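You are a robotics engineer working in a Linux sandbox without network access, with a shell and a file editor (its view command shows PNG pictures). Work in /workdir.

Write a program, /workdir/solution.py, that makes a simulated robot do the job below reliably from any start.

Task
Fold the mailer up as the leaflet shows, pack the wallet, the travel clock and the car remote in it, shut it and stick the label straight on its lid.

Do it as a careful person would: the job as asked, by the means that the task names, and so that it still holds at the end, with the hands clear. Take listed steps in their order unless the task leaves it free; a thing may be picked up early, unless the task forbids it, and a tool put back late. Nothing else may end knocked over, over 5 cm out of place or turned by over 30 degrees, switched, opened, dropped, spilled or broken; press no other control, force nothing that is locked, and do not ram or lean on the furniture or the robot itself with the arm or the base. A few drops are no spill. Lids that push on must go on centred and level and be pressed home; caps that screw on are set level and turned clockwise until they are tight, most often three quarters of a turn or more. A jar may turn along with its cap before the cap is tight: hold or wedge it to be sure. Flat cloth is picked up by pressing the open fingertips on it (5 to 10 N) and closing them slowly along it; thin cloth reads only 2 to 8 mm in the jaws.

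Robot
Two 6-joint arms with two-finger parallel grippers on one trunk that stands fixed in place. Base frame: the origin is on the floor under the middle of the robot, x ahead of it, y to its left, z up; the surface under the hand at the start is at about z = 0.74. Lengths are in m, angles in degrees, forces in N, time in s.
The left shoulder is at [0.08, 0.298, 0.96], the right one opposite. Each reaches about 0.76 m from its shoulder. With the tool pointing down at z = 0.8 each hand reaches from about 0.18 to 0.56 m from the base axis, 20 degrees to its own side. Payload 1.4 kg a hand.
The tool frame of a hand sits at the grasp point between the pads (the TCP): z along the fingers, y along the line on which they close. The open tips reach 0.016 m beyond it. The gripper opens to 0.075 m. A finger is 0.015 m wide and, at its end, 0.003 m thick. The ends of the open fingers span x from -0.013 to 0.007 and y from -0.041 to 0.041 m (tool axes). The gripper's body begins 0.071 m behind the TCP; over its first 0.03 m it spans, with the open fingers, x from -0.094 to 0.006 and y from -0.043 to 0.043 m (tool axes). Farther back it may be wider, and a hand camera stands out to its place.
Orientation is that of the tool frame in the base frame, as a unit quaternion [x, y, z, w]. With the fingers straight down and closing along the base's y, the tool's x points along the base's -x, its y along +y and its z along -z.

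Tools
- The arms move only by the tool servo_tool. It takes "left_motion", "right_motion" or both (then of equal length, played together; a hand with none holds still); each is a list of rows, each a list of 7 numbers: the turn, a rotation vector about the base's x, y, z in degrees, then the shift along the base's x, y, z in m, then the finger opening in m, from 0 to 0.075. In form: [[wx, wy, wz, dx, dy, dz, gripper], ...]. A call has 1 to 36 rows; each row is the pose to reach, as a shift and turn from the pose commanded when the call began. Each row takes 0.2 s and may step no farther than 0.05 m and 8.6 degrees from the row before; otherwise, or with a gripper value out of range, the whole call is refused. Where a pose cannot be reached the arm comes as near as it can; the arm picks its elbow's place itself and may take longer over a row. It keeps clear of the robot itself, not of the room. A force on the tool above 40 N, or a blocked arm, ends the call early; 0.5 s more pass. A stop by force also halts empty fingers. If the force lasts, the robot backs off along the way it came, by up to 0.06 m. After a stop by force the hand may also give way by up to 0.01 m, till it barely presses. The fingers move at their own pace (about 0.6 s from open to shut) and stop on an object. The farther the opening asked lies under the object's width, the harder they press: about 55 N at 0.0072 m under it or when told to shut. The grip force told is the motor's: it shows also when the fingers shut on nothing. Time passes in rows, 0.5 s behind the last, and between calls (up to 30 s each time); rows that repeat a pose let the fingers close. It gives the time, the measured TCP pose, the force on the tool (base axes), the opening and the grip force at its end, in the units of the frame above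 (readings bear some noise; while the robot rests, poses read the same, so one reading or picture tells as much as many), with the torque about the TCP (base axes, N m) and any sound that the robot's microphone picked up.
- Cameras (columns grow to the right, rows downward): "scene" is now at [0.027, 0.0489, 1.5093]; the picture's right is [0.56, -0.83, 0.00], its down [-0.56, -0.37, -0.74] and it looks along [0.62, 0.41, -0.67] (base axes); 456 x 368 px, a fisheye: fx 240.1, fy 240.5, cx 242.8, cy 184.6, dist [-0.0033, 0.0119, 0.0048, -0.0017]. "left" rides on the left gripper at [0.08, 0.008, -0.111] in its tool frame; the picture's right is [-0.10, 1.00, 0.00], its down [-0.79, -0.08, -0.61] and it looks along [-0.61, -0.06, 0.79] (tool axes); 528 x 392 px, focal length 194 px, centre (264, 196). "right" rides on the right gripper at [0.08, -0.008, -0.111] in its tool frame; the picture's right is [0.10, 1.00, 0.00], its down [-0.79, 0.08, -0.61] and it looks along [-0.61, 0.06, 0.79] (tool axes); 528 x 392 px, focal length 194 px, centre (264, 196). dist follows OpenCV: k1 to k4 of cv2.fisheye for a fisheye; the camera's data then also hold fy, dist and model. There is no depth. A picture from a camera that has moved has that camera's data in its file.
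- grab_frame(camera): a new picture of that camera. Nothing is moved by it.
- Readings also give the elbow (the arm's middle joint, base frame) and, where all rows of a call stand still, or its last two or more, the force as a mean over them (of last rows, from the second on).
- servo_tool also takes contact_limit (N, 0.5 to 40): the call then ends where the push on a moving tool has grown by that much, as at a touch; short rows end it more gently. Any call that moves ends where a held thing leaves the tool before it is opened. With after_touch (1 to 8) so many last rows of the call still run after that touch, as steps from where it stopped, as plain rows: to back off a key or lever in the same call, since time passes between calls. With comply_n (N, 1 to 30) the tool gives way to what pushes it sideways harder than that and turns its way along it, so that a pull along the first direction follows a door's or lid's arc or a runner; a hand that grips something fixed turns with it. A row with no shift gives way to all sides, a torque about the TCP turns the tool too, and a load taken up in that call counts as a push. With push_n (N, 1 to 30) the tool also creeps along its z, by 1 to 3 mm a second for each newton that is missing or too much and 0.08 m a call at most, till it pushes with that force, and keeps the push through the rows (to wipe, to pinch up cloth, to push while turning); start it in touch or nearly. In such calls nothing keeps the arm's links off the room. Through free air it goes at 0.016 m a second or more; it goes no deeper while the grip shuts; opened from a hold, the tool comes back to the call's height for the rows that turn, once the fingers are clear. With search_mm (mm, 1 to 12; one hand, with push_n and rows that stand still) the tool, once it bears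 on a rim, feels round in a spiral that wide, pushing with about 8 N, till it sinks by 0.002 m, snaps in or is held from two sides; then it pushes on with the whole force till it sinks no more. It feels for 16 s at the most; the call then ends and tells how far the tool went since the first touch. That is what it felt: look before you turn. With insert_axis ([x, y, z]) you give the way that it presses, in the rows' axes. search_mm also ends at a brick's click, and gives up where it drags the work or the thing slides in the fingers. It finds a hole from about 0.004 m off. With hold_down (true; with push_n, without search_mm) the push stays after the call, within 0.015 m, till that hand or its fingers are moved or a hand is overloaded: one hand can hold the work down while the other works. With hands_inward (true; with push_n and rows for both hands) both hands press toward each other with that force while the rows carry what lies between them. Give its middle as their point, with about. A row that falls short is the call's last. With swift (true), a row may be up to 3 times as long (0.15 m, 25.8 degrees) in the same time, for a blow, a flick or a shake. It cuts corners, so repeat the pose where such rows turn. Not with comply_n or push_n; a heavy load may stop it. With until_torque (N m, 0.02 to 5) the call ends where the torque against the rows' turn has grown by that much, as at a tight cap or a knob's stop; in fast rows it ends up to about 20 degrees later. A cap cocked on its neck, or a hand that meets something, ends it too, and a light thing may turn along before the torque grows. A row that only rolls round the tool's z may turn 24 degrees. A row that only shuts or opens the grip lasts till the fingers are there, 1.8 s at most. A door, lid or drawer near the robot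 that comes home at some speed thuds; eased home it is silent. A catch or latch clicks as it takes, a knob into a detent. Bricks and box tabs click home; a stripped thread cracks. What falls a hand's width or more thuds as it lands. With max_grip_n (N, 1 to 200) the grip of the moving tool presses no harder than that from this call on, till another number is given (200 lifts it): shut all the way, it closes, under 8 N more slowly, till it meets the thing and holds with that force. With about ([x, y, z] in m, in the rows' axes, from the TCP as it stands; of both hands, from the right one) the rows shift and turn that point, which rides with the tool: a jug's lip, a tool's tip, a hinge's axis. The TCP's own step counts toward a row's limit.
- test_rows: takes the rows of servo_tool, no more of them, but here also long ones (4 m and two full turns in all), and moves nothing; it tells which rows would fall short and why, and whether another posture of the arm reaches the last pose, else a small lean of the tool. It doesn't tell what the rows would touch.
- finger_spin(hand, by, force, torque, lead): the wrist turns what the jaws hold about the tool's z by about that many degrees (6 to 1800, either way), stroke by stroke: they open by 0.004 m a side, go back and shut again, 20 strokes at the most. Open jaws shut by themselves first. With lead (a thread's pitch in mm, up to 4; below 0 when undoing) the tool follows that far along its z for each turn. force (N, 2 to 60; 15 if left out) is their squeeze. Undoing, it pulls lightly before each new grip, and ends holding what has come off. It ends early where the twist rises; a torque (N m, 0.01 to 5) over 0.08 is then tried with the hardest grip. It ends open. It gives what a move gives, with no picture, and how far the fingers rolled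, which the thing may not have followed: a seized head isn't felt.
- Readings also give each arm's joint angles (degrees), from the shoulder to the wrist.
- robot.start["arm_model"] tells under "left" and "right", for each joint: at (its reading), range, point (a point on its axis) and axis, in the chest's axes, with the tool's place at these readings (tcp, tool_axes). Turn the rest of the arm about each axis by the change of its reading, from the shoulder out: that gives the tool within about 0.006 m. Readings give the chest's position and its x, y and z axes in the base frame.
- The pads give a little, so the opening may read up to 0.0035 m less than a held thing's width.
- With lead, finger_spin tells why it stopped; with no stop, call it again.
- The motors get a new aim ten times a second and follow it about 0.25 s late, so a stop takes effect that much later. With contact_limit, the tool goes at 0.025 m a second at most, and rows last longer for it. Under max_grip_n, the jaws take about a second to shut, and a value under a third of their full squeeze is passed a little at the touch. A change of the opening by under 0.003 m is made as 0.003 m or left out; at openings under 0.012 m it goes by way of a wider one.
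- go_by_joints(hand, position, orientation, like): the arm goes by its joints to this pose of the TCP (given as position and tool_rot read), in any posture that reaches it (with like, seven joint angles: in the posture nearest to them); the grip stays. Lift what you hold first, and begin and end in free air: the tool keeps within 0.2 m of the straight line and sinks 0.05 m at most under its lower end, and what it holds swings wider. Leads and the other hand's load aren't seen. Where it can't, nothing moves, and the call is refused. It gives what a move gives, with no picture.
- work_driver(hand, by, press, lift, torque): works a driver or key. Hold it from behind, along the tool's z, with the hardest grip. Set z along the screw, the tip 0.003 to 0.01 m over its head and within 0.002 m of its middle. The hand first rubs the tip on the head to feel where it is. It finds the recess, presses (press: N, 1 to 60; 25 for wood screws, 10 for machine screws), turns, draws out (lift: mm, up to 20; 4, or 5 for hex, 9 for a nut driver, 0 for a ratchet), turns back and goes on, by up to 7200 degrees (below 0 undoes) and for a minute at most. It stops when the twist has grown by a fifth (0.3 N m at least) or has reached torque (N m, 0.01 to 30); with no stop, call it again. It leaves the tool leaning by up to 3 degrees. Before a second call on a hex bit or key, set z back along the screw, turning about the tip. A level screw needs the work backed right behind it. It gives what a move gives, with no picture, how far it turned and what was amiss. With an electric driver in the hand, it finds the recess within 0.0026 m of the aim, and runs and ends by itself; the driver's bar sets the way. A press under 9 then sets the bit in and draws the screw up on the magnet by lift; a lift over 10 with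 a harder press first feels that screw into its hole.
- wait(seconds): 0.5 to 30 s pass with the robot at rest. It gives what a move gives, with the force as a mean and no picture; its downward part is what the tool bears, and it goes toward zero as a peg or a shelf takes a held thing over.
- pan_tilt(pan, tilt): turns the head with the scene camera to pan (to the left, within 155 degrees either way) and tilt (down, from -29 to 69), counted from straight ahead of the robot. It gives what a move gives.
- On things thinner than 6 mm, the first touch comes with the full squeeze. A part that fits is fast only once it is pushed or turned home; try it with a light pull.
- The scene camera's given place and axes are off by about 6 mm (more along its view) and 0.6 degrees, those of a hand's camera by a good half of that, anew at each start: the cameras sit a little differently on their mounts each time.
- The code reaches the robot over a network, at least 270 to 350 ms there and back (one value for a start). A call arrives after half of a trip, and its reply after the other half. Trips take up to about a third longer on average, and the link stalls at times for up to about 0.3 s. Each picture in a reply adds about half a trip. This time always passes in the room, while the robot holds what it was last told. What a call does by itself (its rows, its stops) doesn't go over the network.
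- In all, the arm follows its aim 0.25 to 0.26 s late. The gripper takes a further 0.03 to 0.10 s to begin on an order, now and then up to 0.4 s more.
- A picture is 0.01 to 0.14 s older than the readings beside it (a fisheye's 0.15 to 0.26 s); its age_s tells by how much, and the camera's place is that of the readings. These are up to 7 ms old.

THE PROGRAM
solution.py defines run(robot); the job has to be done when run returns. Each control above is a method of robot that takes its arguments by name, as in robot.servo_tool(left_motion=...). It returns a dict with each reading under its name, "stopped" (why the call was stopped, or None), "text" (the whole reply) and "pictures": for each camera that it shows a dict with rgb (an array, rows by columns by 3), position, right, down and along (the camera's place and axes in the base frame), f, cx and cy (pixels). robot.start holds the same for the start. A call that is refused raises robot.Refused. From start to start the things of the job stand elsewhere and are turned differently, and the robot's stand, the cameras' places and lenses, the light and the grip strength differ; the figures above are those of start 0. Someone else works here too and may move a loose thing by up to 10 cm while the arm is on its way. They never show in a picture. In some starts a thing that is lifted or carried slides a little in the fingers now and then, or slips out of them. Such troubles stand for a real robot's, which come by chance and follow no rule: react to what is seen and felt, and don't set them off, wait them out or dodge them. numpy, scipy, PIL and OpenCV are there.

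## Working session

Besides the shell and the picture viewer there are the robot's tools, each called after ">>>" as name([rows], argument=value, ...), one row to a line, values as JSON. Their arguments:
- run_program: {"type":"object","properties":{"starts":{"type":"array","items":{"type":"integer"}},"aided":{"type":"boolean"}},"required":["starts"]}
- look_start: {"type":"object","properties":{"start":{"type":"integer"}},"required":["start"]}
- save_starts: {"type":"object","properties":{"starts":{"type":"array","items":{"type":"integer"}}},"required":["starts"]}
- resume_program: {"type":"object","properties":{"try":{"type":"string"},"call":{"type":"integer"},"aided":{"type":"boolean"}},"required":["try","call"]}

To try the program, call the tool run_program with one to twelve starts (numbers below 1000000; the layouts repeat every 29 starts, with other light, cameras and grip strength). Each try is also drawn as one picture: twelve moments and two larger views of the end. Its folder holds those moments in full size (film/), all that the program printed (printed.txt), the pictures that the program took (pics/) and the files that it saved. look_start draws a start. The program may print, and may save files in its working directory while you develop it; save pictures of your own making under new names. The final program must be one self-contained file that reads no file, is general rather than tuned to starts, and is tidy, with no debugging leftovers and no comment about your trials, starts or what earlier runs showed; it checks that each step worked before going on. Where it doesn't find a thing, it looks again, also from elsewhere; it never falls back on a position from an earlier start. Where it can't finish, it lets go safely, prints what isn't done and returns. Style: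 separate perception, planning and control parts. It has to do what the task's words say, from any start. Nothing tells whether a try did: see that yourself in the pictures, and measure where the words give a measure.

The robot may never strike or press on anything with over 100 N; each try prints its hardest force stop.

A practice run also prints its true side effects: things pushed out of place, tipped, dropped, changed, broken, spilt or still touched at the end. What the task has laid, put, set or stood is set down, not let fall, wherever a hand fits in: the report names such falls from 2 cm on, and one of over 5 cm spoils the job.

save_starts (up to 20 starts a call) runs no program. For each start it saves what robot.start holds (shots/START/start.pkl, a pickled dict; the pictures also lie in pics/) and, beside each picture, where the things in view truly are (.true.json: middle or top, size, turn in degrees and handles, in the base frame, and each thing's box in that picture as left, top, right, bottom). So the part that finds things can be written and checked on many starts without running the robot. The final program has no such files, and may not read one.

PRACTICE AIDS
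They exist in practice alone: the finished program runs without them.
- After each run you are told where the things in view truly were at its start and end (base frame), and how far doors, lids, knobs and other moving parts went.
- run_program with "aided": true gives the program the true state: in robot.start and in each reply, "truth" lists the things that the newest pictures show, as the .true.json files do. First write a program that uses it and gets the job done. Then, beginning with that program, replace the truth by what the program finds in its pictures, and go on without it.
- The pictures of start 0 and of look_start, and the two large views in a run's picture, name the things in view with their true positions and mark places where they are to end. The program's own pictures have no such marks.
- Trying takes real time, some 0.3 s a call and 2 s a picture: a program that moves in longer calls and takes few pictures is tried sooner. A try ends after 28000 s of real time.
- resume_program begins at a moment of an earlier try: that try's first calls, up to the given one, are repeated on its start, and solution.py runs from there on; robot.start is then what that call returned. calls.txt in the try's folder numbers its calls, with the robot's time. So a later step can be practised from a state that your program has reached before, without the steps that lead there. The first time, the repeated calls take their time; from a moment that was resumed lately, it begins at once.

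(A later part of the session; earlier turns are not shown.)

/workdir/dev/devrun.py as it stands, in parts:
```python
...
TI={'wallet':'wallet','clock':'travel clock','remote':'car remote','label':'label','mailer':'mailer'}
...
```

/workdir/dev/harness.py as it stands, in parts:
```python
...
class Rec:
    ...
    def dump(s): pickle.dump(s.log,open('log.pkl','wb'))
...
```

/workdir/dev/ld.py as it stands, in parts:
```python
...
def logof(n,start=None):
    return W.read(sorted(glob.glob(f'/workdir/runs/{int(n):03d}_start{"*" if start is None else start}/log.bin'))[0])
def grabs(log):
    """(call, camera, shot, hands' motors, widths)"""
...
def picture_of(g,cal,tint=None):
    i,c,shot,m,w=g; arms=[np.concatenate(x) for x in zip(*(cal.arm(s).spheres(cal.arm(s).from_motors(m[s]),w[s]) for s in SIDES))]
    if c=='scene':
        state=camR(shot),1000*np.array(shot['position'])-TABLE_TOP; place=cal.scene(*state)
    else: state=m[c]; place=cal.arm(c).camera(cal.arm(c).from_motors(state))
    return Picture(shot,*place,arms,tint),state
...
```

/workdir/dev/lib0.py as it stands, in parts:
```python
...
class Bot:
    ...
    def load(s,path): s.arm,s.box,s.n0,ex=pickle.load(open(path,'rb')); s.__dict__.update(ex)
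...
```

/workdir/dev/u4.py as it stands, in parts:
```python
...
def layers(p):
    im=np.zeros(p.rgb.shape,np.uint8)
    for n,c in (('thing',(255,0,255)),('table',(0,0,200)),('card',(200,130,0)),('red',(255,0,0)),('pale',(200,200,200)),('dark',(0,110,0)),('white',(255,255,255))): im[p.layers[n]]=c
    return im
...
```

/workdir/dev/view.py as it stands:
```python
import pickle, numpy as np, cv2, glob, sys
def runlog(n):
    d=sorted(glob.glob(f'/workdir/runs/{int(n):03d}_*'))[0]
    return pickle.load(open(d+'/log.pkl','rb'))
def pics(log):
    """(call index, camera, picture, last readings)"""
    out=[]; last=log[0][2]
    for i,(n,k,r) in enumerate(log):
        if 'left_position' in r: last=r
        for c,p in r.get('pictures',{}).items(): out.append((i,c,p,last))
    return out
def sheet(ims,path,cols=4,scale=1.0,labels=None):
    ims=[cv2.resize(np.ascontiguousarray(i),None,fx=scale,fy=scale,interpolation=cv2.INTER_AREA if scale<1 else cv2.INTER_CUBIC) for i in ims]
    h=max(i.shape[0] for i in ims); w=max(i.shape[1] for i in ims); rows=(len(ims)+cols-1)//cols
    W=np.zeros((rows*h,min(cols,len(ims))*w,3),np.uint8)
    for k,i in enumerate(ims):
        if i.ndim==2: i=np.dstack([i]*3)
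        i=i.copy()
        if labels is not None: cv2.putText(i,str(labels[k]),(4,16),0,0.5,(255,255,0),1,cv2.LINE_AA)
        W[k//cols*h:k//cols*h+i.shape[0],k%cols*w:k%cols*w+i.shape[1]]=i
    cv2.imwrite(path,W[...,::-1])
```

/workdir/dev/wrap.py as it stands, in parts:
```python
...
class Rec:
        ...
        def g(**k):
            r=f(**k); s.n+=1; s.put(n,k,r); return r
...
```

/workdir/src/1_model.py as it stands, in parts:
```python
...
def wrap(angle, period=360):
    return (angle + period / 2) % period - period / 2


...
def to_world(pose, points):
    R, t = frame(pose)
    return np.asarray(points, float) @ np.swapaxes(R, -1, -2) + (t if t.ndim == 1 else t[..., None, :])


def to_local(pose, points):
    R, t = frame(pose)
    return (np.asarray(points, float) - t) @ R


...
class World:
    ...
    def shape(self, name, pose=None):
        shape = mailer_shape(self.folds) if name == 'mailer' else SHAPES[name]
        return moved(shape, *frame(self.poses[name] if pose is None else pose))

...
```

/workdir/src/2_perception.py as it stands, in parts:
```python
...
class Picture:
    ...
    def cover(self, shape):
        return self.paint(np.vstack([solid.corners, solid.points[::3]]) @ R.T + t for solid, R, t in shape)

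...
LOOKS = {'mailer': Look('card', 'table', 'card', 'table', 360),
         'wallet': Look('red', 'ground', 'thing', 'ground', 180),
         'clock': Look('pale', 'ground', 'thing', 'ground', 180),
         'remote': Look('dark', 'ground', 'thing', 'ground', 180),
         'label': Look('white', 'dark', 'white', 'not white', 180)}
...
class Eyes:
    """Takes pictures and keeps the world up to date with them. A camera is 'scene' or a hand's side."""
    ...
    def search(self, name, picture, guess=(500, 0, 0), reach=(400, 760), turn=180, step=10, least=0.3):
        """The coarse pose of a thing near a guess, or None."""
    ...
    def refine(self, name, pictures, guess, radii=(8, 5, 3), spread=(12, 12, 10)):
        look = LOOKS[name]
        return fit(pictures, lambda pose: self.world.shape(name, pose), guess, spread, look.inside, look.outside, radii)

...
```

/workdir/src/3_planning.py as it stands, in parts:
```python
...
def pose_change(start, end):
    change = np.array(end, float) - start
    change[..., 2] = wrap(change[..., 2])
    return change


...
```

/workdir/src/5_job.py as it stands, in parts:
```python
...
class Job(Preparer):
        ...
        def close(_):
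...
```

```bash
cd /workdir; cat dev/ld.py; cat dev/mk.sh; cat dev/i3.py | head -40; sed -n '/^def devrun/,$p' solution.py | head -150
```

```text
import sys,glob,pickle,time; sys.path.insert(0,'/workdir/dev')
for _f in sorted(glob.glob('/workdir/src/[0-9]*.py')): exec(compile(open(_f).read(),_f,'exec'))
np.set_printoptions(suppress=True,precision=2,linewidth=200)
from view import sheet, runlog, pics
from util import camR, truth, load
def overlay(p,shape,scale=2,col=(255,255,0),im=None):
    if im is None: im=cv2.resize(np.clip(p.rgb,0,255).astype(np.uint8),None,fx=scale,fy=scale,interpolation=cv2.INTER_CUBIC)
    o,l,u,n=p.silhouette(shape)
    for a in u: cv2.circle(im,tuple((((a+.5)*scale-.5)*8).astype(int)),5,col,-1,cv2.LINE_AA,3)
    return im
NOARMS=(np.zeros((0,3)),np.zeros(0))
import wrap as W
def logof(n,start=None):
    return W.read(sorted(glob.glob(f'/workdir/runs/{int(n):03d}_start{"*" if start is None else start}/log.bin'))[0])
def grabs(log):
    """(call, camera, shot, hands' motors, widths)"""
    H={s:Hand(s) for s in SIDES}; out=[]
    for i,n,k,r in log:
        if n=='mark': continue
        if 'left_position' in r:
            for h in H.values(): h.read(r)
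        if n=='grab_frame':
            c=k['camera']; out.append((i,{'left':LEFT,'right':RIGHT}.get(c,c),r['pictures'][c],{s:H[s].motors for s in SIDES},{s:H[s].width for s in SIDES}))
    return out
def picture_of(g,cal,tint=None):
    i,c,shot,m,w=g; arms=[np.concatenate(x) for x in zip(*(cal.arm(s).spheres(cal.arm(s).from_motors(m[s]),w[s]) for s in SIDES))]
    if c=='scene':
        state=camR(shot),1000*np.array(shot['position'])-TABLE_TOP; place=cal.scene(*state)
    else: state=m[c]; place=cal.arm(c).camera(cal.arm(c).from_motors(state))
    return Picture(shot,*place,arms,tint),state
def alltruth(s):
    return {n:np.array([1000*t['centre'][0],1000*t['centre'][1],t['yaw']]) for n,t in truth(s%29).items() if 'yaw' in t and 'centre' in t}
import types
_m=types.ModuleType('sol'); _m.__dict__.update(globals()); sys.modules['sol']=_m
def job_of(run,start,k):
    return pickle.load(open(glob.glob(f'/workdir/runs/{int(run):03d}_start{start}/ck{k}.pkl')[0],'rb'))[0]
#!/bin/bash
# dev build: mk.sh "devrun arguments" [extra file]
cd /workdir
{ cat src/[0-9]*.py; echo; echo "import sys,time,pickle; sys.path.insert(0,'/workdir/dev'); import wrap as W; np.set_printoptions(suppress=True,precision=2,linewidth=400); cv2.setNumThreads(1)"
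  echo "import types; _m=types.ModuleType('sol'); _m.__dict__.update(globals()); sys.modules['sol']=_m"
  echo "for _v in list(globals().values()):"; echo "    if isinstance(_v,type) and _v.__module__==__name__: _v.__module__='sol'"
  cat dev/devrun.py; [ -n "$2" ] && cat $2; echo "def run(robot): devrun(robot,$1)"; } > solution.py
python -m py_compile solution.py
from ld import *
D=pickle.load(open('/workdir/dev/items.pkl','rb')); res={n:[] for n in ITEM_SIZES}
for name,g,cal,world,tint,tr,m in D[int(sys.argv[1])::int(sys.argv[2])]:
    world.poses['label']=world.poses['feeder']; p,_=picture_of(g,cal,tint); E=Eyes(None,world)
    for n,P in tr.items():
        if m and np.linalg.norm(P[:2]-np.array(m['centre'][:2])*1000)<70 and P[3]>9: continue
        cov=p.cover(world.shape(n,P[:3])); hid=1-(p.layers['not card']|p.layers['card'])[cov].mean()
        f=E.search(n,p,least=-1); e=np.linalg.norm(f[:2]-P[:2]); s=E.score
        keep=p.layers[LOOKS[n].colour]; p.layers[LOOKS[n].colour]=keep&~(cv2.dilate(np.uint8(cov),np.ones((9,9)))>0)
        f2=E.search(n,p,least=-1); res[n].append((s,e,E.score,hid)); p.layers[LOOKS[n].colour]=keep
        if e>25 or s<0.44 or E.score>0.25: print(name,g[0],n,P.round(),f'hid {hid:.2f} s {s:.2f} e {e:.0f} F {E.score:.2f}',f2.round())
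for n,a in res.items(): a=np.array(a); print(n,len(a),np.percentile(a[:,0],[0,5,50]),np.percentile(a[:,2],[50,95,100]))
def devrun(robot,upto=99,aid=True,ck=None,k=None,after=None,replan=False,patience=3):
    r=W.Rec(robot); out=open('dev.txt','w',buffering=1); S={'G':None,'k':0}
    def log(*a): print(f'{r.n:3d} {r.time:5.0f}',*a,file=out)
    r.log=log
    if ck:
        job,S=pickle.load(open(ck,'rb')); job.rig.robot=r; job.planner.pinch=getattr(job.planner,'pinch',(0,90)); job.planner.stages=work_stages(job.planner.pinch or (0,90)); r.n=S['n']; S['k']=S['k'] if k is None else k; replan and job.planner.plan_places()
    else: job=Job(r)
    def tp(n):
        t=r.truth.get(TI[n])
        if not t: return None
        p=np.array([1000*t['centre'][0],1000*t['centre'][1],t['yaw']-90*(n in ITEM_SIZES)])
        if S['G'] is not None:
            a,b=S['G']; p=np.r_[to_world(a,to_local(b,p*[1,1,0]))[:2],p[2]+a[2]-b[2]]
        return p
    def tf(since): return {TN[n]:t['now'] for n,t in r.truth.items() if n in TN and t['at']>=since}
    def fs(F): return ' '.join(f'{short(n)}={v:.0f}' for n,v in F.items() if abs(v)>2.5 and not (job.folds[n]==90 and abs(v-90)<6.5 and ' ' in n and 'wing' not in n))
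    def track(self,pictures,scans,least):
        before=(job.poses['mailer'].copy(),dict(job.folds),set(job.world.loose)); t0=time.process_time(); ok=TRACK(self,pictures,scans,least); F=tf(r.n-2); P=tp('mailer')
        r.mark('look',dict(before=before,scans={k:list(v) for k,v in scans.items()},pose=P,folds=F,got=(job.poses['mailer'],dict(job.folds)),holds=list(job.holds),places=[(p.axes,p.origin,p.tint) for p in pictures],arms=[np.concatenate(x) for x in zip(*(h.spheres() for h in job.hands.values()))],table=job.world.table))
        if P is None: log('look',ok,job.poses['mailer'].round(),f'sh {self.share:.2f}',fs(job.folds)); return ok
        d=pose_change(P,job.poses['mailer']); bad={n:job.folds[n]-v for n,v in F.items() if abs(job.folds[n]-v)>4}
        log('look',list(scans),P.round(),'moved',pose_change(before[0],P).round(),'true',fs(F),'| est',fs({n:job.folds[n] for n in {*scans,*job.world.loose} if n not in F}),'| err',d.round(1),fs(bad),f'sh {self.share:.2f} {time.process_time()-t0:.1f}s','' if ok else 'LOST')
        if aid:
            if np.abs(d*[1,1,2]).max()>3: job.poses['mailer']=P
            job.folds.update({n:F[n] for n in bad}); ok=True
        CK(); return ok
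    def CK():
        S['n']=r.n; job.rig.robot=None; st=job.planner.stages; job.planner.stages=None; pickle.dump((job,S),open(f'cl{r.n}.pkl','wb')); job.rig.robot=r; job.planner.stages=st
    job.__class__.CK=staticmethod(CK)
    def close(self,name,side,*a):
        b=job.poses[name]; ok=CLOSE(self,name,side,*a); P=tp(name)
        if P is not None:
            e=lambda p:(lambda d:np.r_[d[:2],wrap(d[2],180)].round(1))(pose_change(P,p)); log('close',name,ok,round(float(self.score),2),'scene err',e(b),'err',e(job.poses[name]))
        return ok
    TRACK,CLOSE=Eyes.track_mailer,Eyes.close_up; Eyes.track_mailer=track; Eyes.close_up=close
    def traced(cls,name,f=lambda *a:a):
        g=getattr(cls,name)
        def h(self,*a,**k):
            log('>',name,*f(*a)); return g(self,*a,**k)
        setattr(cls,name,h)
    traced(Worker,'back_off'); traced(Preparer,'put_aside',lambda n,s:[n]); traced(Preparer,'carry',lambda n,s,a:[n,s,a[1].point.round(),'w',round(job.hands[s].width,1)]); traced(Planner,'raking'); traced(Planner,'drag_stroke',lambda ro:[ro[0].round(),ro[-1].round()])
    SIB,FSL=Eyes.sees_in_box,Eyes.find_stuck_label
    def rel(n):
        L,M=r.truth.get(TI[n]),r.truth['mailer']
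        if L and r.n-L['at']<4: return to_local(np.array([1000*M['centre'][0],1000*M['centre'][1],M['yaw']]),np.array(L['centre'])*1000-TABLE_TOP).round(1),round(wrap(L['yaw']-M['yaw'],180)),'tilt',L.get('tilt'),L.get('foot_top_z')
        return ('unseen',)
    def sib(self,n): ok=SIB(self,n); log('in box',n,ok,round(float(self.score),2),*rel(n)); return ok
    def fsl(self,g): x=FSL(self,g); log('label',None if x is None else pose_change(g,x).round(1),round(float(self.score),2),*rel('label')); return x
    Eyes.sees_in_box,Eyes.find_stuck_label=sib,fsl
    TRIM=Rig.trim; BO=Worker.back_off; S.setdefault('bo',0)
    def trim(self,side,d,**k):
        h=self.hands[side]; a=(d@h.miss()).round(1); f=np.linalg.norm(h.aim.force); t=fs(tf(r.n)); TRIM(self,side,d,**k); log('   trim',a,'>',(d@h.miss()).round(1),f'F {f:.1f}>{np.linalg.norm(h.aim.force):.1f}',t,'>',fs(tf(r.n)))
    Rig.trim=trim; GO=Worker.go_on
    def go_on(self,plans):
        GO(self,plans)
        for side,v in plans.items():
            if any(a.force[2]<-28 for a in v):
                g=lambda x:r.truth.get('mailer '+x,{}).get('now',np.nan); s=NAME[side]
                log(f"   press {s} {-v[-1].force[2]:.0f} {v[1].grip} F{r.last[s+'_contact_force'][2]:.0f} i{g(s+' inner wall'):.1f} b{g('back wall'):.1f}",self.rig.clicks)
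    Worker.go_on=go_on
    def attempt(self,step,*a):
        try: step(*a); return True
        except Trouble as e:
            log('   INTERRUPTED',e); S['bo']+=1
            if S['bo']>patience: raise RuntimeError('too many interruptions')
            self.back_off(); return False
    Worker.attempt=attempt
    steps=job.steps(); res='OK'
    try:
        for k in range(S['k'],min(upto,len(steps))):
            title,f=steps[k]; S.update(k=k,n=r.n); job.rig.robot=None; pickle.dump((job,S),open(f'ck{k}.pkl','wb')); job.rig.robot=r; log('==',k,title)
            job.insist(f)
            if k==1:
                T=tp('mailer'); log('cal',job.eyes.misfits.round(1),job.eyes.calibration.errors.round(1),len(job.eyes.calibration.placings))
                if T is not None: S['G']=(job.poses['mailer'].copy(),T); log('gauge',pose_change(T,job.poses['mailer']).round(1))
            if k==2: log('places',job.planner.pinch,{k:tuple(map(int,v)) for k,v in job.planner.places.items()})
        if after: after(job,r,log)
    except Exception as e:
        res=f'FAIL {title}: {e!r}'; log(res,traceback.format_exc() if not isinstance(e,Trouble) else '')
    try: job.back_off(); job.eyes.pictures('scene',*SIDES); log('end',' '.join(f'{short(n)}={v:.0f}' for n,v in tf(r.n-2).items()),*rel('label')); job.park()
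    except Exception as e: log('park',repr(e))
    print(res,round(r.time)); log('END',res)

def snap(job,r,log,tag,side=None,cams=('scene',)):
    job.eyes.pictures(*cams); F={TN[n]:t['now'] for n,t in r.truth.items() if n in TN and t['at']>=r.n-len(cams)+1}; tab=''
    if side and job.folds[part(side,'outer')]!=90 and all(part(side,n) in F for n in('outer','top','inner')):
        o,t,i=(F[part(side,n)] for n in('outer','top','inner')); tab='tab '+str(([98,1.5]+72*cs(o)+6*cs(o+t)+73*cs(o+t+i)).round(1))
    log(tag,' '.join(f'{short(n)}={v:.0f}' for n,v in F.items() if abs(v)>2.5 and not(job.folds[n]==90 and ' ' in n and 'wing' not in n)),tab,*(() if side is None else ('miss',(job.hands[side].miss()@frame(job.poses['mailer'])[0]).round(1),'w',round(job.hands[side].width,1),r.last[NAME[side]+'_gripper_force'],r.last[NAME[side]+'_contact_force'])))
def run(robot): devrun(robot,aid=False,patience=6)
```

```bash
cd /workdir; cat src/1_model.py
```

```text
"""Folds the mailer, packs the wallet, the clock and the remote in it, shuts it and sticks the label on its lid.

Lengths are in mm, angles in degrees and forces in N. The world frame is the base frame raised to the table top, and
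a pose on the table is (x, y, yaw). The mailer's own frame lies under the middle of its base, with x along its length
to the right and y toward the lid.

The parts of this file: models, perception, planning, control and the job itself.
"""
import contextlib
import copy
import itertools
import re
from collections import namedtuple
from functools import partial

import cv2
import numpy as np
from scipy.ndimage import map_coordinates
from scipy.sparse.csgraph import dijkstra
from scipy.spatial.distance import cdist
from scipy.spatial.transform import Rotation

X, Y, Z = 0, 1, 2
RIGHT, LEFT = 1, -1
SIDES = (RIGHT, LEFT)
NAME = {RIGHT: 'right', LEFT: 'left'}
TABLE_TOP = np.array([0., 0., 740.])


class Trouble(Exception):
    """A step did not work."""


# ======================================================================================================================
# Models
# ======================================================================================================================

def rot(axis, angle):
    """Rotation matrices about a coordinate axis."""
    cos, sin = cs(angle)
    i, j = (axis + 1) % 3, (axis + 2) % 3
    R = np.zeros(np.shape(angle) + (3, 3))
    R[..., axis, axis] = 1
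    R[..., i, i] = R[..., j, j] = cos
    R[..., j, i], R[..., i, j] = sin, -sin
    return R


def cs(angle):
    return np.array([np.cos(np.radians(angle)), np.sin(np.radians(angle))])


def bearing(x, y):
    return np.degrees(np.arctan2(y, x))


def wrap(angle, period=360):
    return (angle + period / 2) % period - period / 2


def ramp(x, xs, ys):
    return float(np.interp(x, xs, ys))


def unit(v):
    return v / (np.linalg.norm(v, axis=-1, keepdims=True) + 1e-12)


def rotation(vector):
    return Rotation.from_rotvec(np.radians(vector)).as_matrix()


def turn_between(start, end):
    """The rotation vector that takes one set of axes to another."""
    return np.degrees(Rotation.from_matrix(end @ np.swapaxes(start, -1, -2)).as_rotvec())


def apply(R, v):
    return (R @ np.asarray(v, float)[..., None])[..., 0]


def frame(pose):
    """Axes and origin of poses on the table."""
    pose = np.asarray(pose, float)
    return rot(Z, pose[..., 2]), pose * [1, 1, 0]


def to_world(pose, points):
    R, t = frame(pose)
    return np.asarray(points, float) @ np.swapaxes(R, -1, -2) + (t if t.ndim == 1 else t[..., None, :])


def to_local(pose, points):
    R, t = frame(pose)
    return (np.asarray(points, float) - t) @ R


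class Arm:
    """One arm's kinematics. The errors are the joints' offsets and the camera's and the shoulder's turn and shift."""

    JOINTS = (((0, 0, 0), Z), ((20, 0, 0), Y), ((0, 0, 264), Y), ((-60, 0, 245), Y), ((0, 0, 74), X), ((0, 0, 0), Z))
    TOOL = np.array([44.3, 0, 166.2])
    LOW, HIGH = np.array([-148, -88, 14, -88, -88, -118]), np.array([148, 118, 175, 88, 88, 118])
    WEIGHTS = 9.81 * np.array([1.47, 0.98, 0.47, 0.4, 0.7])
    SAG = np.array([0, 0.05, 0.05, 0.48, 1.1, 1.1])            # degrees per N m, beyond the motors' readings
    GIVE = SAG + np.degrees(1 / np.array([80, 80, 80, 16, 11.5, 11]))
    CAMERA_TURN = {LEFT: (-28.47, -31.35, 91.76), RIGHT: (-30.6, -27.71, 81.09)}

    # The body as spheres (x, y, z, radius): of one finger, of the hand and of the links by their number.
    FINGER = np.array([(0, 1, 9, 8), (-6, 2, -3, 11), (-2, 4, -20, 12), (-19, 4, -20, 13), (-2, 7, -38, 14),
                       (-22, 7, -38, 14), (-42, 7, -41, 14), (-4, 12, -53, 16), (-30, 12, -53, 16),
                       (-58, 12, -53, 16), (-84, 12, -54, 15)], float)
    HAND = np.array([(x, y, -73, 19) for x in (-80, -55, -30, -5) for y in (-28, 0, 28)]
                    + [(-44, 0, z, 31) for z in (-100, -125, -150, -175)] + [(-82, 0, -96, 18), (83, 0, -116, 24)]
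                    + [(x, 0, -116, 10) for x in (0, 16, 32, 48)], float)
    LINKS = {1: np.array([(0, 0, z, 45) for z in range(44, 265, 55)], float),
             2: np.array([(-60, 0, z, 36) for z in range(0, 246, 35)], float),
             3: np.array([(0, -15, 0, 38), (0, 15, 0, 38), (-35, 0, 30, 28), (-35, 0, 74, 32), (-58, 0, 74, 32),
                          (-80, 0, 74, 32)], float)}

    def __init__(self, side, errors=np.zeros(18)):
        self.offsets = errors[:6]
        self.camera_axes = rotation(errors[6:9]) @ rotation(self.CAMERA_TURN[side])
        self.camera_place = [80, -8 * side, -111] + errors[9:12]
        self.base_axes = rotation(errors[12:15])
        self.base = [60, -300 * side, 220] + errors[15:]

    def links(self, q):
        """Axes and origin of each link, and last of the tool."""
        R, p, links = self.base_axes, self.base + np.zeros(q.shape[:-1] + (3,)), []
        for j, (offset, axis) in enumerate(self.JOINTS):
            p = p + apply(R, offset)
            R = R @ rot(axis, q[..., j])
            links.append((R, p))
        return links + [(R, p + apply(R, self.TOOL))]

    def tool(self, q):
        return self.links(q)[-1]

    def camera(self, q):
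        R, p = self.tool(q)
        return R @ self.camera_axes, p + apply(R, self.camera_place)

    def solve(self, R, p):
        """Joint angles for poses of the tool, or for the nearest ones where they are too far."""
        wrist = (p - apply(R, self.TOOL) - self.base) @ self.base_axes
        swing = bearing(wrist[..., 0], wrist[..., 1])
        M = rot(Z, -swing) @ self.base_axes.T @ R
        pitch = bearing(M[..., 2, 2], M[..., 0, 2]) % 360
        ahead = np.hypot(wrist[..., 0], wrist[..., 1]) - 20 - 74 * cs(pitch)[1]
        up = wrist[..., 2] - 74 * cs(pitch)[0]
        upper, fore = 264, np.hypot(60, 245)
        span = np.minimum(np.hypot(ahead, up), upper + fore - 1)
        bend = np.degrees(np.arccos(np.clip((span ** 2 - upper ** 2 - fore ** 2) / (2 * upper * fore), -1, 1)))
        shoulder = bearing(up, ahead) - bearing(upper + fore * cs(bend)[0], fore * cs(bend)[1])
        elbow = bend + bearing(245, 60)
        side_bend = -np.degrees(np.arcsin(np.clip(M[..., 1, 2], -1, 1)))
        roll = bearing(M[..., 1, 1], M[..., 1, 0])
        return np.stack([swing, shoulder, elbow, pitch - shoulder - elbow, side_bend, roll], -1)

    def slack(self, q):
        """How far the joints are from their ends, and the arm from full stretch at 3 mm to the degree."""
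        reserve = 516 * (1 - cs((q[..., 2] - bearing(245, 60)) / 2)[0]) - 2
        return np.minimum(np.minimum(q - self.LOW, self.HIGH - q).min(-1), reserve / 3)

    def torques(self, links, point, force, torque=0):
        """The joints' torques (N m) that go with a force at a point of the last link, and a torque on it."""
        return np.stack([((np.cross(point - p, force) / 1000 + torque) * R[..., axis]).sum(-1)
                         for (R, p), (_, axis) in zip(links, self.JOINTS)], -1)

    def sag(self, q):
        """How far the arm's weight bends the links."""
        links = self.links(q)
        p = [origin for _, origin in links]
        middles = [(p[1] + p[2]) / 2, (p[2] + p[3]) / 2, (p[3] + p[4]) / 2, p[4], p[4] + apply(links[5][0], (5, 0, 80))]
        return self.SAG * sum(self.torques(links, middle, (0, 0, -weight)) * (np.arange(6) <= j + 1)
                              for j, (middle, weight) in enumerate(zip(middles, self.WEIGHTS)))

    def from_motors(self, motors):
        return motors + self.offsets + self.sag(motors)

    def to_motors(self, q):
        return q - self.offsets - self.sag(q - self.offsets)

    def spheres(self, q, grip, load=np.zeros((0, 4))):
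        """Middles and radii of the spheres that cover the arm and what it holds."""
        links = self.links(q)
        finger = self.FINGER + [0, grip / 2, 0, 0]
        groups = [(links[j], balls) for j, balls in self.LINKS.items()]
        groups.append((links[-1], np.vstack([self.HAND, finger, finger * [1, -1, 1, 1], load])))
        middles = [balls[:, :3] @ np.swapaxes(R, -1, -2) + p[..., None, :] for (R, p), balls in groups]
        return np.concatenate(middles, -2), np.concatenate([balls[:, 3] for _, balls in groups])

    def own_room(self, middles, radii):
        """How far the hand keeps from its own upper arm and shoulder, given the arm's spheres."""
        upper, first = len(self.LINKS[1]), sum(map(len, self.LINKS.values()))
        hand = middles[..., first:, :]
        to_upper = (np.linalg.norm(hand[..., None, :] - middles[..., None, :upper, :], axis=-1) - radii[:upper]).min(-1)
        to_shoulder = np.linalg.norm(hand - self.base + [0, 0, 10], axis=-1) - 64
        return (np.minimum(to_upper, to_shoulder) - radii[first:] - 4).min(-1)


class Solid:
    """A convex prism with points along its edges. A shape is a list of (solid, axes, origin)."""

    def __init__(self, outline, bottom, top, spacing=5):
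        count = len(outline)
        self.outline = np.array(outline, float)
        self.corners = np.array([(x, y, z) for z in (top, bottom) for x, y in outline], float)
        low, high = self.corners.min(0), self.corners.max(0)
        self.middle, self.half = (low + high) / 2, (high - low) / 2
        ends = [(base + i, base + (i + 1) % count) for base in (0, count) for i in range(count)]
        ends += [(i, i + count) for i in range(count) if top - bottom > 2 * spacing]
        self.starts, finishes = self.corners[np.array(ends).T]
        self.tangents = unit(finishes - self.starts)
        counts = (np.linalg.norm(finishes - self.starts, axis=1) / spacing).astype(int)
        self.edge_of = np.repeat(np.arange(len(ends)), counts)
        along = np.concatenate([(np.arange(n) + 0.5) / max(n, 1) for n in counts])[:, None]
        self.points = self.starts[self.edge_of] * (1 - along) + finishes[self.edge_of] * along

    def distance(self, points):
        """Signed distance of points in the solid's frame from the box around it."""
        beyond = np.abs(points - self.middle) - self.half
        return np.linalg.norm(np.maximum(beyond, 0), axis=-1) + np.minimum(beyond.max(-1), 0)


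def rectangle(x0, x1, y0, y1):
    return [(x0, y0), (x1, y0), (x1, y1), (x0, y1)]


def block(width, length, height, bottom=0, spacing=5):
    return Solid(rectangle(-width / 2, width / 2, -length / 2, length / 2), bottom, bottom + height, spacing)


def moved(shape, R, t):
    return [(solid, R @ axes, R @ origin + t) for solid, axes, origin in shape]


def alone(solid, axes=np.eye(3), origin=(0, 0, 0)):
    return [(solid, axes, np.array(origin, float))]


def corners_of(shape):
    return np.concatenate([solid.corners @ R.T + t for solid, R, t in shape])


def edge_points(shape, every):
    return np.concatenate([solid.points[::every] @ R.T + t for solid, R, t in shape])


Panel = namedtuple('Panel', 'parent hinge axis sense solid')
BOARD = 3


def part(side, name):
    return f'{NAME[side]} {name}'


def mailer_panels():
    """The panels of the flat blank, each after the one on which it hinges."""
    def panel(parent, hinge, axis, sense, outline):
        return Panel(parent, np.array([*hinge, BOARD / 2]), axis, sense, Solid(outline, 0, BOARD))

    tuck = [(83, 215), (83, 260), (77, 274.5), (63, 280.5)]
    ear = np.array([(95, 52.5), (140.6, 57), (140.6, 102.5), (115.6, 117.2), (95, 118.7)])
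    wing = np.array([(87, 123), (110, 128.2), (130.3, 142.2), (149.6, 163.5), (149.6, 186.9), (87, 209)])
    inner = np.array([(176, -46.6), (246.2, -43.6), (246.2, 43.6), (176, 46.6)])
    panels = {'base': panel(None, (0, 0), X, 0, rectangle(-98, 98, -49, 49)),
              'front': panel('base', (0, -49), X, -1, rectangle(-95, 95, -120.7, -49)),
              'back': panel('base', (0, 49), X, 1, rectangle(-95, 95, 49, 120)),
              'lid': panel('back', (0, 120), X, 1, rectangle(-87, 87, 120, 215)),
              'tuck': panel('lid', (0, 215), X, 1, tuck + [(-x, y) for x, y in tuck[::-1]])}
    for side in SIDES:
        for name, parent, x, outline in (('front ear', 'front', 95, ear * [1, -1]),
                                         ('back ear', 'back', 95, ear),
                                         ('wing', 'lid', 87, wing),
                                         ('outer', 'base', 98, np.array(rectangle(98, 170, -50.9, 50.9))),
                                         ('top', part(side, 'outer'), 170, np.array(rectangle(170, 176, -47, 47))),
                                         ('inner', part(side, 'top'), 176, inner)):
            panels[part(side, name)] = panel(parent, (side * x, 0), Y, -side, outline * [side, 1])
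    return panels


PANELS = mailer_panels()


def panel_frames(folds):
    frames = {'base': (np.eye(3), np.zeros(3))}
    for name, panel in PANELS.items():
        if panel.parent:
            R, t = frames[panel.parent]
            fold = rot(panel.axis, panel.sense * folds.get(name, 0))
            frames[name] = R @ fold, R @ (panel.hinge - fold @ panel.hinge) + t
    return frames


def mailer_shape(folds):
    return [(PANELS[name].solid, R, t) for name, (R, t) in panel_frames(folds).items()]


ITEM_SIZES = {'remote': (34, 68, 16), 'clock': (50, 72, 16), 'wallet': (56, 92, 16)}
FEEDER_HEIGHT = 75
SHAPES = {**{name: alone(block(*size, spacing=3)) for name, size in ITEM_SIZES.items()},
          'feeder': alone(block(120, 118, FEEDER_HEIGHT), origin=(0, 48, 0)),
          'label': alone(block(62, 70, 0.3, FEEDER_HEIGHT, spacing=2))}
OPENING = alone(block(170, 84, 1, 72))
TRUNK = alone(Solid(rectangle(-150, 164, -450, 450), 55, 152, 500)) + alone(block(70, 70, 700, 150, 500))
TRUNK_SLICES = [(block(314, 100, 97, 55, 500), np.eye(3), np.array([7., y, 0])) for y in range(-400, 401, 100)]


class World:
    """What is known of the things: the table's outline, their poses and the mailer's folds."""

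    def __init__(self):
        self.table = np.array(rectangle(150, 900, -750, 750), float)
        self.leaflet = []
        self.poses = {}
        self.folds = {name: 0. for name in PANELS if name != 'base'}
        self.loose = set()                  # the folds that are creased and free to spring

    def shape(self, name, pose=None):
        shape = mailer_shape(self.folds) if name == 'mailer' else SHAPES[name]
        return moved(shape, *frame(self.poses[name] if pose is None else pose))

    def shapes(self, names, but=()):
        return sum((self.shape(name) for name in names if name in self.poses and name not in but), [])

    def furniture(self, but=()):
        """What is to stay untouched: the trunk, the room beyond the table's far sides, the feeder and the leaflet."""
        (_, right), (far, left) = self.table.min(0), self.table.max(0)
        wall = block(2000, 2000, 1000, spacing=2000)
        walls = [(wall, np.eye(3), np.array([x, y, 0.])) for x, y in ((far + 1020, 0), (0, left + 1020), (0, right - 1020))]
        return TRUNK + walls + self.leaflet + self.shapes(('feeder', 'label'), but)

    def obstacles(self, but=()):
        return self.furniture() + self.shapes(('mailer', *ITEM_SIZES), but)

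    def inside_table(self, points):
        """How far points lie within the table's outline."""
        along = unit(np.roll(self.table, -1, 0) - self.table)
        inward = along[:, ::-1] * [-1, 1]
        inward *= np.sign(((self.table.mean(0) - self.table) * inward).sum(1))[:, None]
        return (np.asarray(points)[..., :2] @ inward.T - (self.table * inward).sum(1)).min(-1)
```

```bash
cd /workdir; cat dev/wrap.py | head -70; cat > dev/c1.py <<'EOF'
# builds the close-up test set
from ld import *
import re,os
D=[]
for d in sorted(glob.glob('/workdir/runs/1[12][0-9]_start*')):
    run,start=map(int,re.search(r'(\d+)_start(\d+)',d).groups())
    if run<115 or not os.path.exists(d+'/ck2.pkl') or not os.path.exists(d+'/dev.txt'): continue
    lines=[l.split() for l in open(d+'/dev.txt') if ' close ' in l]
    if not lines: continue
    log=logof(run,start); G={g[0]:g for g in grabs(log)}; R={i:r for i,n,k,r in log if n!='mark'}
    job,S=pickle.load(open(sorted(glob.glob(d+'/ck[2-3].pkl'))[0],'rb'))
    seen=set()
    for l in lines:
        call,name=int(l[0]),l[3]
        if name=='label' or call not in G: continue
        T={t['name']:t for t in R[call].get('truth',[])} if isinstance(R[call].get('truth'),list) else R[call].get('truth')
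        D.append((run,start,name,G[call],job.eyes.calibration,job.world,job.eyes.tints,T,S['G'],' '.join(l[4:])))
pickle.dump(D,open('/workdir/dev/close.pkl','wb')); print(len(D)); print(D[0][7], D[0][9])
EOF
cd dev; python c1.py
```

```text
"""dev harness: logs calls, keeps pictures and truth on disk, checkpoints"""
import pickle, os, time, traceback, gzip
import numpy as np
class Rec:
    def __init__(s,robot):
        s.r=robot; s.start=robot.start; s.Refused=robot.Refused; s.n=0; s.f=open('log.bin','wb'); s.truth={}; s.time=0; s.log=print; s.put('start',{},robot.start)
    def put(s,n,k,r):
        s.time=r.get('time_s',s.time)
        if 'left_position' in r: s.last=r
        for t in r.get('truth',[]): s.truth[t['name']]=dict(t,at=s.n)
        for a in r:
            if 'leant' in a or 'out of reach' in a or a=='heard': s.log('   NOTE',a,r[a])
        if r.get('stopped'): s.log('   STOP',r['stopped'][:110])
        pickle.dump((s.n,n,k,{a:b for a,b in r.items() if a not in('text','arm_model')}),s.f); s.f.flush()
    def mark(s,tag,data): pickle.dump((s.n,'mark',tag,data),s.f); s.f.flush()
    def __getattr__(s,n):
        if n.startswith('__'): raise AttributeError(n)
        f=getattr(s.r,n)
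        def g(**k):
            r=f(**k); s.n+=1; s.put(n,k,r); return r
        return g
def read(path):
    out=[]
    with open(path,'rb') as f:
        while True:
            try: out.append(pickle.load(f))
            except (EOFError,pickle.UnpicklingError): return out
262
{'mailer': {'name': 'mailer', 'centre': [0.415, 0.146, 0.741], 'size': [0.196, 0.098, 0.003], 'yaw': 22.0, 'tilt': 0, 'foot_top_z': [0.74, 0.743]}, 'wallet': {'name': 'wallet', 'centre': [0.37, 0.535, 0.748], 'size': [0.092, 0.056, 0.016], 'yaw': -57.0, 'tilt': 0, 'foot_top_z': [0.74, 0.756]}, 'mailer inside': {'name': 'mailer inside', 'top': [0.414, 0.15, 0.743], 'size': [0.152, 0.071], 'yaw': 22.0}, 'travel clock': {'name': 'travel clock', 'centre': [0.541, 0.518, 0.748], 'size': [0.072, 0.05, 0.016], 'yaw': -55.0, 'tilt': 0, 'foot_top_z': [0.74, 0.756]}, 'car remote': {'name': 'car remote', 'centre': [0.407, -0.11, 0.748], 'size': [0.078, 0.034, 0.016], 'yaw': 50.0, 'tilt': 0, 'foot_top_z': [0.74, 0.756]}, 'label': {'name': 'label', 'centre': [0.441, -0.235, 0.815], 'size': [0.062, 0.07, 0.0], 'yaw': -90.0, 'tilt': 0, 'foot_top_z': [0.815, 0.816]}, 'label feeder': {'name': 'label feeder', 'centre': [0.489, -0.235, 0.777], 'size': [0.12, 0.118, 0.075], 'yaw': -90.0, 'tilt': 0, 'foot_top_z': [0.74, 0.815]}, 'mailer left front ear': {'name': 'mailer left front ear', 'centre': [0.337, 0.026, 0.741], 'handles': [[0.322, 0.024, 0.741]], 'moves': 'turns', 'axis': [-0.37, 0.93, 0.0], 'pivot': [0.358, 0.032, 0.741], 'now': -0.0, 'shut_open': [90.0, 0.0]}, 'mailer front wall': {'name': 'mailer front wall', 'centre': [0.446, 0.068, 0.741], 'moves': 'turns', 'axis': [-0.93, -0.37, 0.0], 'pivot': [0.433, 0.1, 0.741], 'now': 0.0, 'shut_open': [90.0, 0.0]}, 'mailer left outer wall': {'name': 'mailer left outer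 wall', 'centre': [0.291, 0.096, 0.741], 'moves': 'turns', 'axis': [-0.37, 0.93, 0.0], 'pivot': [0.324, 0.11, 0.741], 'now': -0.0, 'shut_open': [90.0, 0.0]}, 'mailer left wall top': {'name': 'mailer left wall top', 'centre': [0.254, 0.082, 0.741], 'moves': 'turns', 'axis': [-0.37, 0.93, 0.0], 'pivot': [0.258, 0.083, 0.741], 'now': -0.0, 'shut_open': [90.0, 0.0]}, 'mailer right front ear': {'name': 'mailer right front ear', 'centre': [0.554, 0.112, 0.741], 'handles': [[0.567, 0.121, 0.741]], 'moves': 'turns', 'axis': [0.37, -0.93, 0.0], 'pivot': [0.535, 0.102, 0.741], 'now': -0.0, 'shut_open': [90.0, 0.0]}, 'mailer left inner wall': {'name': 'mailer left inner wall', 'centre': [0.219, 0.068, 0.741], 'handles': [[0.194, 0.058, 0.741]], 'moves': 'turns', 'axis': [-0.37, 0.93, 0.0], 'pivot': [0.251, 0.081, 0.741], 'now': -0.0, 'shut_open': [90.0, 0.0]}, 'mailer left back ear': {'name': 'mailer left back ear', 'centre': [0.276, 0.18, 0.741], 'handles': [[0.263, 0.171, 0.741]], 'moves': 'turns', 'axis': [-0.37, 0.93, 0.0], 'pivot': [0.295, 0.19, 0.741], 'now': 0.0, 'shut_open': [90.0, 0.0]}, 'mailer tuck flap': {'name': 'mailer tuck flap', 'centre': [0.324, 0.375, 0.741], 'handles': [[0.315, 0.397, 0.741]], 'moves': 'turns', 'axis': [0.93, 0.37, 0.0], 'pivot': [0.336, 0.345, 0.741], 'now': -0.0, 'shut_open': [90.0, 0.0]}, 'mailer right outer wall': {'name': 'mailer right outer wall', 'centre': [0.54, 0.195, 0.741], 'moves': 'turns', 'axis': [0.37, -0.93, 0.0], 'pivot': [0.506, 0.182, 0.741], 'now': -0.0, 'shut_open': [90.0, 0.0]}} True 0.75 scene err [-2.2 -3.8 -1.6] err [-0.6 -2.7 -0.1]
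```

```bash
cd /workdir; cat > dev/c2.py <<'EOF'
from ld import *
D=pickle.load(open('/workdir/dev/close.pkl','rb')); TI={'remote':'car remote','clock':'travel clock','wallet':'wallet'}
def tp(T,n,G):
    t=T.get(TI[n])
    if not t: return None
    p=np.array([1000*t['centre'][0],1000*t['centre'][1],t['yaw']-90]); a,b=G
    return np.r_[to_world(a,to_local(b,p*[1,1,0]))[:2],p[2]+a[2]-b[2]]
res={}; last=None
for run,start,name,g,cal,world,tints,T,G,txt in D:
    P=tp(T,name,G)
    if P is None: print('unseen',run,start,name,txt); continue
    if last==(run,start,name,tuple(P.round())): continue
    last=(run,start,name,tuple(P.round()))
    p,_=picture_of(g,cal,tints.get(g[1])); E=Eyes(None,world); world.poses.setdefault('label',world.poses['feeder'])
    guess=P+[5,-4,4]; out=[]
    for col in (LOOKS[name].colour,'thing'):
        keep=LOOKS[name]; LOOKS[name]=keep._replace(colour=col)
        f=E.search(name,p,guess,(24,24),15,5,-1); s=E.score
        r=E.refine(name,[p],f,(7,4,3),(5,5,5)); e=pose_change(P,r.values); e[2]=wrap(e[2],180)
        cov=cv2.dilate(np.uint8(p.cover(world.shape(name,P))),np.ones((15,15)))>0; kl=p.layers[col]; p.layers[col]=kl&~cov
        E.search(name,p,guess,(130,130),90,5,-1); F=E.score; p.layers[col]=kl
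        LOOKS[name]=keep; out+=[s,np.hypot(*e[:2]),abs(e[2]),F]
    res.setdefault(name,[]).append(out)
    if out[0]<0.5 or out[4]<0.55 or out[5]>7 or out[3]>0.3 or out[7]>0.35: print(run,start,g[0],name,np.round(out,2),txt)
for n,a in res.items(): print(n,len(a)); print(np.percentile(np.array(a),[0,5,50,95,100],axis=0))
EOF
cd dev; time python c2.py
```

```text
115 11 64 clock [0.86 2.08 0.47 0.16 0.92 2.08 0.47 0.68] True 0.84 scene err [3. 4.3 0.1] err [1.9 0.4 0.4]
115 11 328 remote [ 0.78 14.09  0.39  0.16  0.79 14.09  0.39  0.16] True 0.76 scene err [-6.8 2.1 -3.2] err [-12. 10.3 0.6]
115 11 343 clock [0.78 4.46 0.59 0.12 0.89 4.46 0.6  0.76] True 0.8 scene err [3.6 3.7 3.4] err [ 4.1 -1.1 0.6]
115 18 396 clock [0.75 5.47 1.96 0.16 0.89 5.06 2.23 0.53] False 0.0 scene err [-54.3 -50.6 2.7] err [-54.3 -50.6 2.7]
115 24 360 clock [0.86 1.21 0.52 0.16 0.93 1.21 0.52 0.68] True 0.84 scene err [ 4.5 4.3 -5.7] err [0.3 1.2 0.6]
115 24 376 clock [0.68 4.62 0.07 0.16 0.93 4.61 0.03 0.59] True 0.67 scene err [ 3.3 4.3 -1.2] err [ 3.2 3.2 -0. ]
115 6 70 wallet [0.72 2.02 0.21 0.15 0.8  1.99 0.31 0.7 ] True 0.73 scene err [-2.8 -0.4 0.2] err [-1.9 1.1 0.4]
115 8 64 wallet [0.8  5.52 1.26 0.16 0.84 5.52 1.26 0.46] True 0.8 scene err [ 0.7 -0.4 -1.4] err [ 5.6 -1.7 -0.9]
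115 8 347 remote [ 0.73 14.24  0.56  0.18  0.74 14.58  0.82  0.18] True 0.71 scene err [-5. 1.4 5.8] err [-5.7 14.1 -0.4]
115 8 362 clock [0.81 6.6  0.66 0.16 0.94 6.6  0.67 0.57] True 0.81 scene err [ 7.7 4.4 -3.4] err [ 4.6 4.4 -0.6]
117 10 65 wallet [0.69 4.06 0.17 0.17 0.74 4.04 0.23 0.39] True 0.69 scene err [ 0.8 -2.1 -2.9] err [ 3.7 -1.1 0.1]
117 10 70 wallet [0.76 4.76 0.53 0.16 0.82 4.66 0.49 0.36] True 0.75 scene err [ 0.3 -1.9 -2.5] err [ 2.7 -3.6 -0.8]
117 10 79 clock [0.85 3.25 1.14 0.16 0.91 3.25 1.14 0.75] True 0.86 scene err [ 5.3 3. -3.1] err [ 3.1 0.8 -1. ]
117 10 405 remote [0.76 9.86 3.85 0.18 0.77 9.85 3.83 0.18] True 0.74 scene err [-4.9 -4.8 7.6] err [-7.2 -6.3 3.9]
117 10 420 clock [0.73 6.39 0.67 0.16 0.94 6.36 0.71 0.55] True 0.74 scene err [ 5.7 3. -0.9] err [ 5.4 2.3 -0.6]
117 13 65 remote [ 0.71 11.4   0.04  0.19  0.74 10.71 12.16  0.17] True 0.72 scene err [-8.6 -3.6 -4.4] err [-10.8 -1. -11. ]
117 13 83 clock [0.72 4.02 0.72 0.16 0.79 4.04 0.77 0.63] True 0.72 scene err [ 7.4 0.6 -4.2] err [ 3.7 -1.7 -0.5]
117 13 88 clock [0.81 2.96 0.15 0.16 0.89 2.97 0.16 0.76] True 0.83 scene err [ 7. 2.1 -0.7] err [ 3.1 -0.1 -0.2]
117 13 367 remote [ 0.82 12.79  0.11  0.15  0.82 12.79  0.11  0.15] True 0.82 scene err [-9.1 -3.4 -8.4] err [-12.6 -3.2 -0. ]
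117 13 382 clock [0.64 5.67 0.47 0.16 0.94 5.66 0.41 0.73] True 0.63 scene err [ 5.9 2. -0.7] err [ 5.5 0.7 -0.4]
117 16 357 clock [0.73 0.87 0.35 0.16 0.89 1.08 0.35 0.75] True 0.73 scene err [ 3.8 4.9 -0.4] err [-0. 0.3 -0.5]
117 20 70 clock [0.83 2.03 0.34 0.13 0.89 2.03 0.34 0.63] True 0.83 scene err [2.8 4.6 0.8] err [ 2. -0.9 0.5]
117 20 410 clock [0.83 1.58 1.09 0.13 0.89 1.57 0.94 0.65] True 0.81 scene err [3.8 5.9 1.5] err [1.8 0.2 0.7]
117 22 382 clock [0.7  2.61 0.57 0.16 0.92 2.61 0.57 0.45] True 0.69 scene err [-0.1 4.4 -1.8] err [-1.7 2. 0.5]
117 27 79 clock [0.73 1.73 0.72 0.17 0.81 1.73 0.65 0.56] True 0.79 scene err [6.8 3.8 2.3] err [ 1.4 -1.3 -0.8]
117 27 84 clock [0.84 2.23 0.24 0.16 0.89 2.23 0.24 0.67] True 0.84 scene err [ 6.5 3.6 -3.4] err [ 2.3 -0.2 -0.2]
117 27 394 clock [0.8  3.92 0.96 0.16 0.94 3.91 0.9  0.71] True 0.78 scene err [ 5.4 2.8 -1.6] err [ 3.8 -0.4 -1. ]
117 3 367 remote [0.81 9.26 1.35 0.18 0.84 8.91 1.6  0.18] True 0.79 scene err [-6.9 3.8 -1. ] err [-6.9 5.9 -0.1]
117 3 383 clock [0.85 1.23 0.09 0.16 0.93 1.23 0.09 0.73] True 0.84 scene err [2. 4.9 1.5] err [ 1.2 -0.1 -0.1]
117 3 399 clock [0.74 0.82 0.22 0.16 0.92 0.77 0.2  0.78] True 0.74 scene err [ 1.9 5.5 -4.8] err [-0.6 1.1 0.2]
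118 1 371 remote [ 0.86 15.25  2.39  0.01  0.88 15.01  2.31  0.01] True 0.82 scene err [-11.4 -1.6 -6.2] err [-15.2 -0.1 2.4]
118 12 71 clock [0.85 3.39 0.49 0.16 0.9  3.38 0.57 0.68] True 0.85 scene err [ 1.5 3.8 -0.7] err [ 3.8 -0.8 0.5]
118 12 80 wallet [0.79 2.99 0.01 0.17 0.87 3.01 0.02 0.67] True 0.8 scene err [-1.2 -0.4 0.5] err [ 2.8 -1.2 0.2]
118 12 392 clock [0.83 5.25 0.45 0.13 0.89 5.27 0.55 0.44] True 0.84 scene err [4.3 6. 0.5] err [5.4 0.9 0.5]
118 15 98 wallet [0.79 2.93 0.12 0.17 0.86 2.93 0.19 0.72] True 0.78 scene err [-0.3 1.7 0.4] err [0.5 2.7 0.3]
118 15 451 remote [ 0.  83.6 16.   0.   0.  83.6 16.   0. ] False 0.0 scene err [ 4.5 1052.3 -12. ] err [ 4.5 1052.3 -12. ]
118 17 389 clock [0.84 8.27 1.09 0.16 0.91 8.25 1.12 0.23] True 0.85 scene err [ 6.1 4.7 -2. ] err [ 4.7 -6.8 -1. ]
118 19 359 remote [ 0.77  1.39  2.38  0.08  0.79 12.84  4.13  0.08] True 0.76 scene err [-4.3 -0.2 -1.8] err [-0.1 1.5 2.8]
118 19 374 clock [0.79 2.01 0.02 0.13 0.89 2.01 0.09 0.72] True 0.77 scene err [1.1 4.6 0.2] err [-1.1 -1.6 -0.1]
118 4 371 clock [0.58 2.62 0.19 0.16 0.92 2.59 0.36 0.59] True 0.58 scene err [-0.8 4.2 -0.5] err [-1.2 2.3 0.3]
118 9 65 clock [0.76 1.21 0.33 0.16 0.82 1.21 0.33 0.73] True 0.74 scene err [ 4.8 3.6 -5.7] err [ 1.4 -0.7 0.3]
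118 9 70 clock [0.82 2.76 0.13 0.17 0.88 2.76 0.13 0.65] True 0.81 scene err [4.1 3.9 2.7] err [ 2.5 -1.7 -0. ]
118 9 75 clock [0.73 1.87 0.7  0.05 0.76 1.77 0.75 0.58] True 0.73 scene err [ 3.1 5.5 -1.4] err [ 1. -1.6 -0.8]
118 9 376 clock [0.77 5.35 0.25 0.12 0.93 5.37 0.26 0.53] True 0.8 scene err [5.6 2.9 2.3] err [ 5.5 -0.9 0.3]
124 21 347 remote [0.8  7.47 3.41 0.18 0.8  7.44 3.52 0.18] True 0.79 scene err [-5.8 -4.1 7.5] err [-4.8 -5.5 3.3]
124 23 379 remote [0.31 4.71 0.17 0.18 0.77 4.66 0.19 0.18] False 0.32 scene err [-6.1 -4.9 5.2] err [-6.1 -4.9 5.2]
124 25 357 remote [ 0.81 12.15  0.03  0.19  0.81 12.12  0.02  0.19] True 0.8 scene err [-4.4 -0.9 1.3] err [-7.6 9.9 0. ]
124 26 373 remote [ 0.87 12.97  2.46  0.    0.87 12.92  2.47  0.  ] True 0.88 scene err [-13.1 0.1 -4.6] err [-12.9 3.3 2.5]
124 26 388 clock [0.78 2.74 0.6  0.16 0.9  2.74 0.6  0.43] True 0.77 scene err [ 4.6 5.4 -3. ] err [ 5.3 -2.1 -0.6]
124 28 83 wallet [0.71 7.85 0.73 0.17 0.8  3.17 0.26 0.57] True 0.71 scene err [ 1. -1.3 0.6] err [ 2.2 -7.4 -0.2]
124 28 393 clock [0.74 4.02 0.45 0.16 0.93 4.04 0.45 0.54] True 0.75 scene err [ 5.7 3.7 -0.3] err [3.7 0. 0.6]
124 34 368 clock [0.75 2.84 0.4  0.12 0.93 2.88 0.47 0.61] True 0.74 scene err [1.9 3.9 4.8] err [-2. 2. -0.5]
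124 35 75 wallet [0.75 2.49 0.21 0.15 0.84 2.5  0.15 0.73] True 0.75 scene err [-2.7 -0.4 -1.2] err [-1.8 1.5 0.2]
124 37 66 wallet [0.77 3.3  1.85 0.16 0.83 3.28 1.48 0.46] True 0.78 scene err [ 1.7 1. -0.1] err [ 4.2 -0.9 -1.5]
124 37 381 remote [ 0.73 18.27  0.94  0.18  0.76 18.27  0.94  0.18] True 0.73 scene err [-5. 2.4 6.2] err [-3.9 4.3 0. ]
124 37 396 clock [0.82 6.6  0.88 0.16 0.93 6.61 0.91 0.54] True 0.8 scene err [ 7.9 4.6 -4.1] err [ 4.9 4.7 -0.9]
124 47 406 clock [0.8  5.64 0.39 0.16 0.89 5.64 0.39 0.48] True 0.82 scene err [ 4.1 6.1 -1.7] err [ 4.8 -3.1 -0.5]
124 7 373 remote [0.8  7.6  0.94 0.   0.8  7.6  0.94 0.  ] True 0.82 scene err [-56.4 5.2 -7.8] err [-7.5 2.2 -0.8]
remote 80
[[ 0.    0.    0.    0.    0.    0.    0.    0.  ]
 [ 0.66  0.78  0.04  0.07  0.75  0.78  0.06  0.06]
 [ 0.78  2.6   0.67  0.18  0.81  2.58  0.75  0.18]
 [ 0.85 14.1   5.43  0.19  0.87 14.11  5.44  0.18]
 [ 0.87 83.6  16.    0.19  0.88 83.6  16.    0.19]]
clock 48
[[0.58 0.68 0.   0.05 0.76 0.77 0.   0.11]
 [0.69 0.89 0.04 0.11 0.81 0.98 0.09 0.12]
 [0.8  2.9  0.47 0.16 0.9  2.92 0.47 0.55]
 [0.86 6.52 1.09 0.16 0.94 6.52 1.06 0.75]
 [0.89 8.27 1.96 0.19 0.94 8.25 2.23 0.78]]
wallet 52
[[0.61 0.47 0.01 0.11 0.63 0.3  0.02 0.11]
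 [0.7  0.72 0.02 0.13 0.77 0.74 0.02 0.13]
 [0.77 2.97 0.36 0.17 0.83 2.98 0.32 0.17]
 [0.8  5.85 1.26 0.17 0.86 5.55 1.18 0.68]
 [0.85 7.85 5.45 0.18 0.89 6.5  1.48 0.73]]
real	0m11.234s
user	0m11.110s
sys	0m0.244s
```

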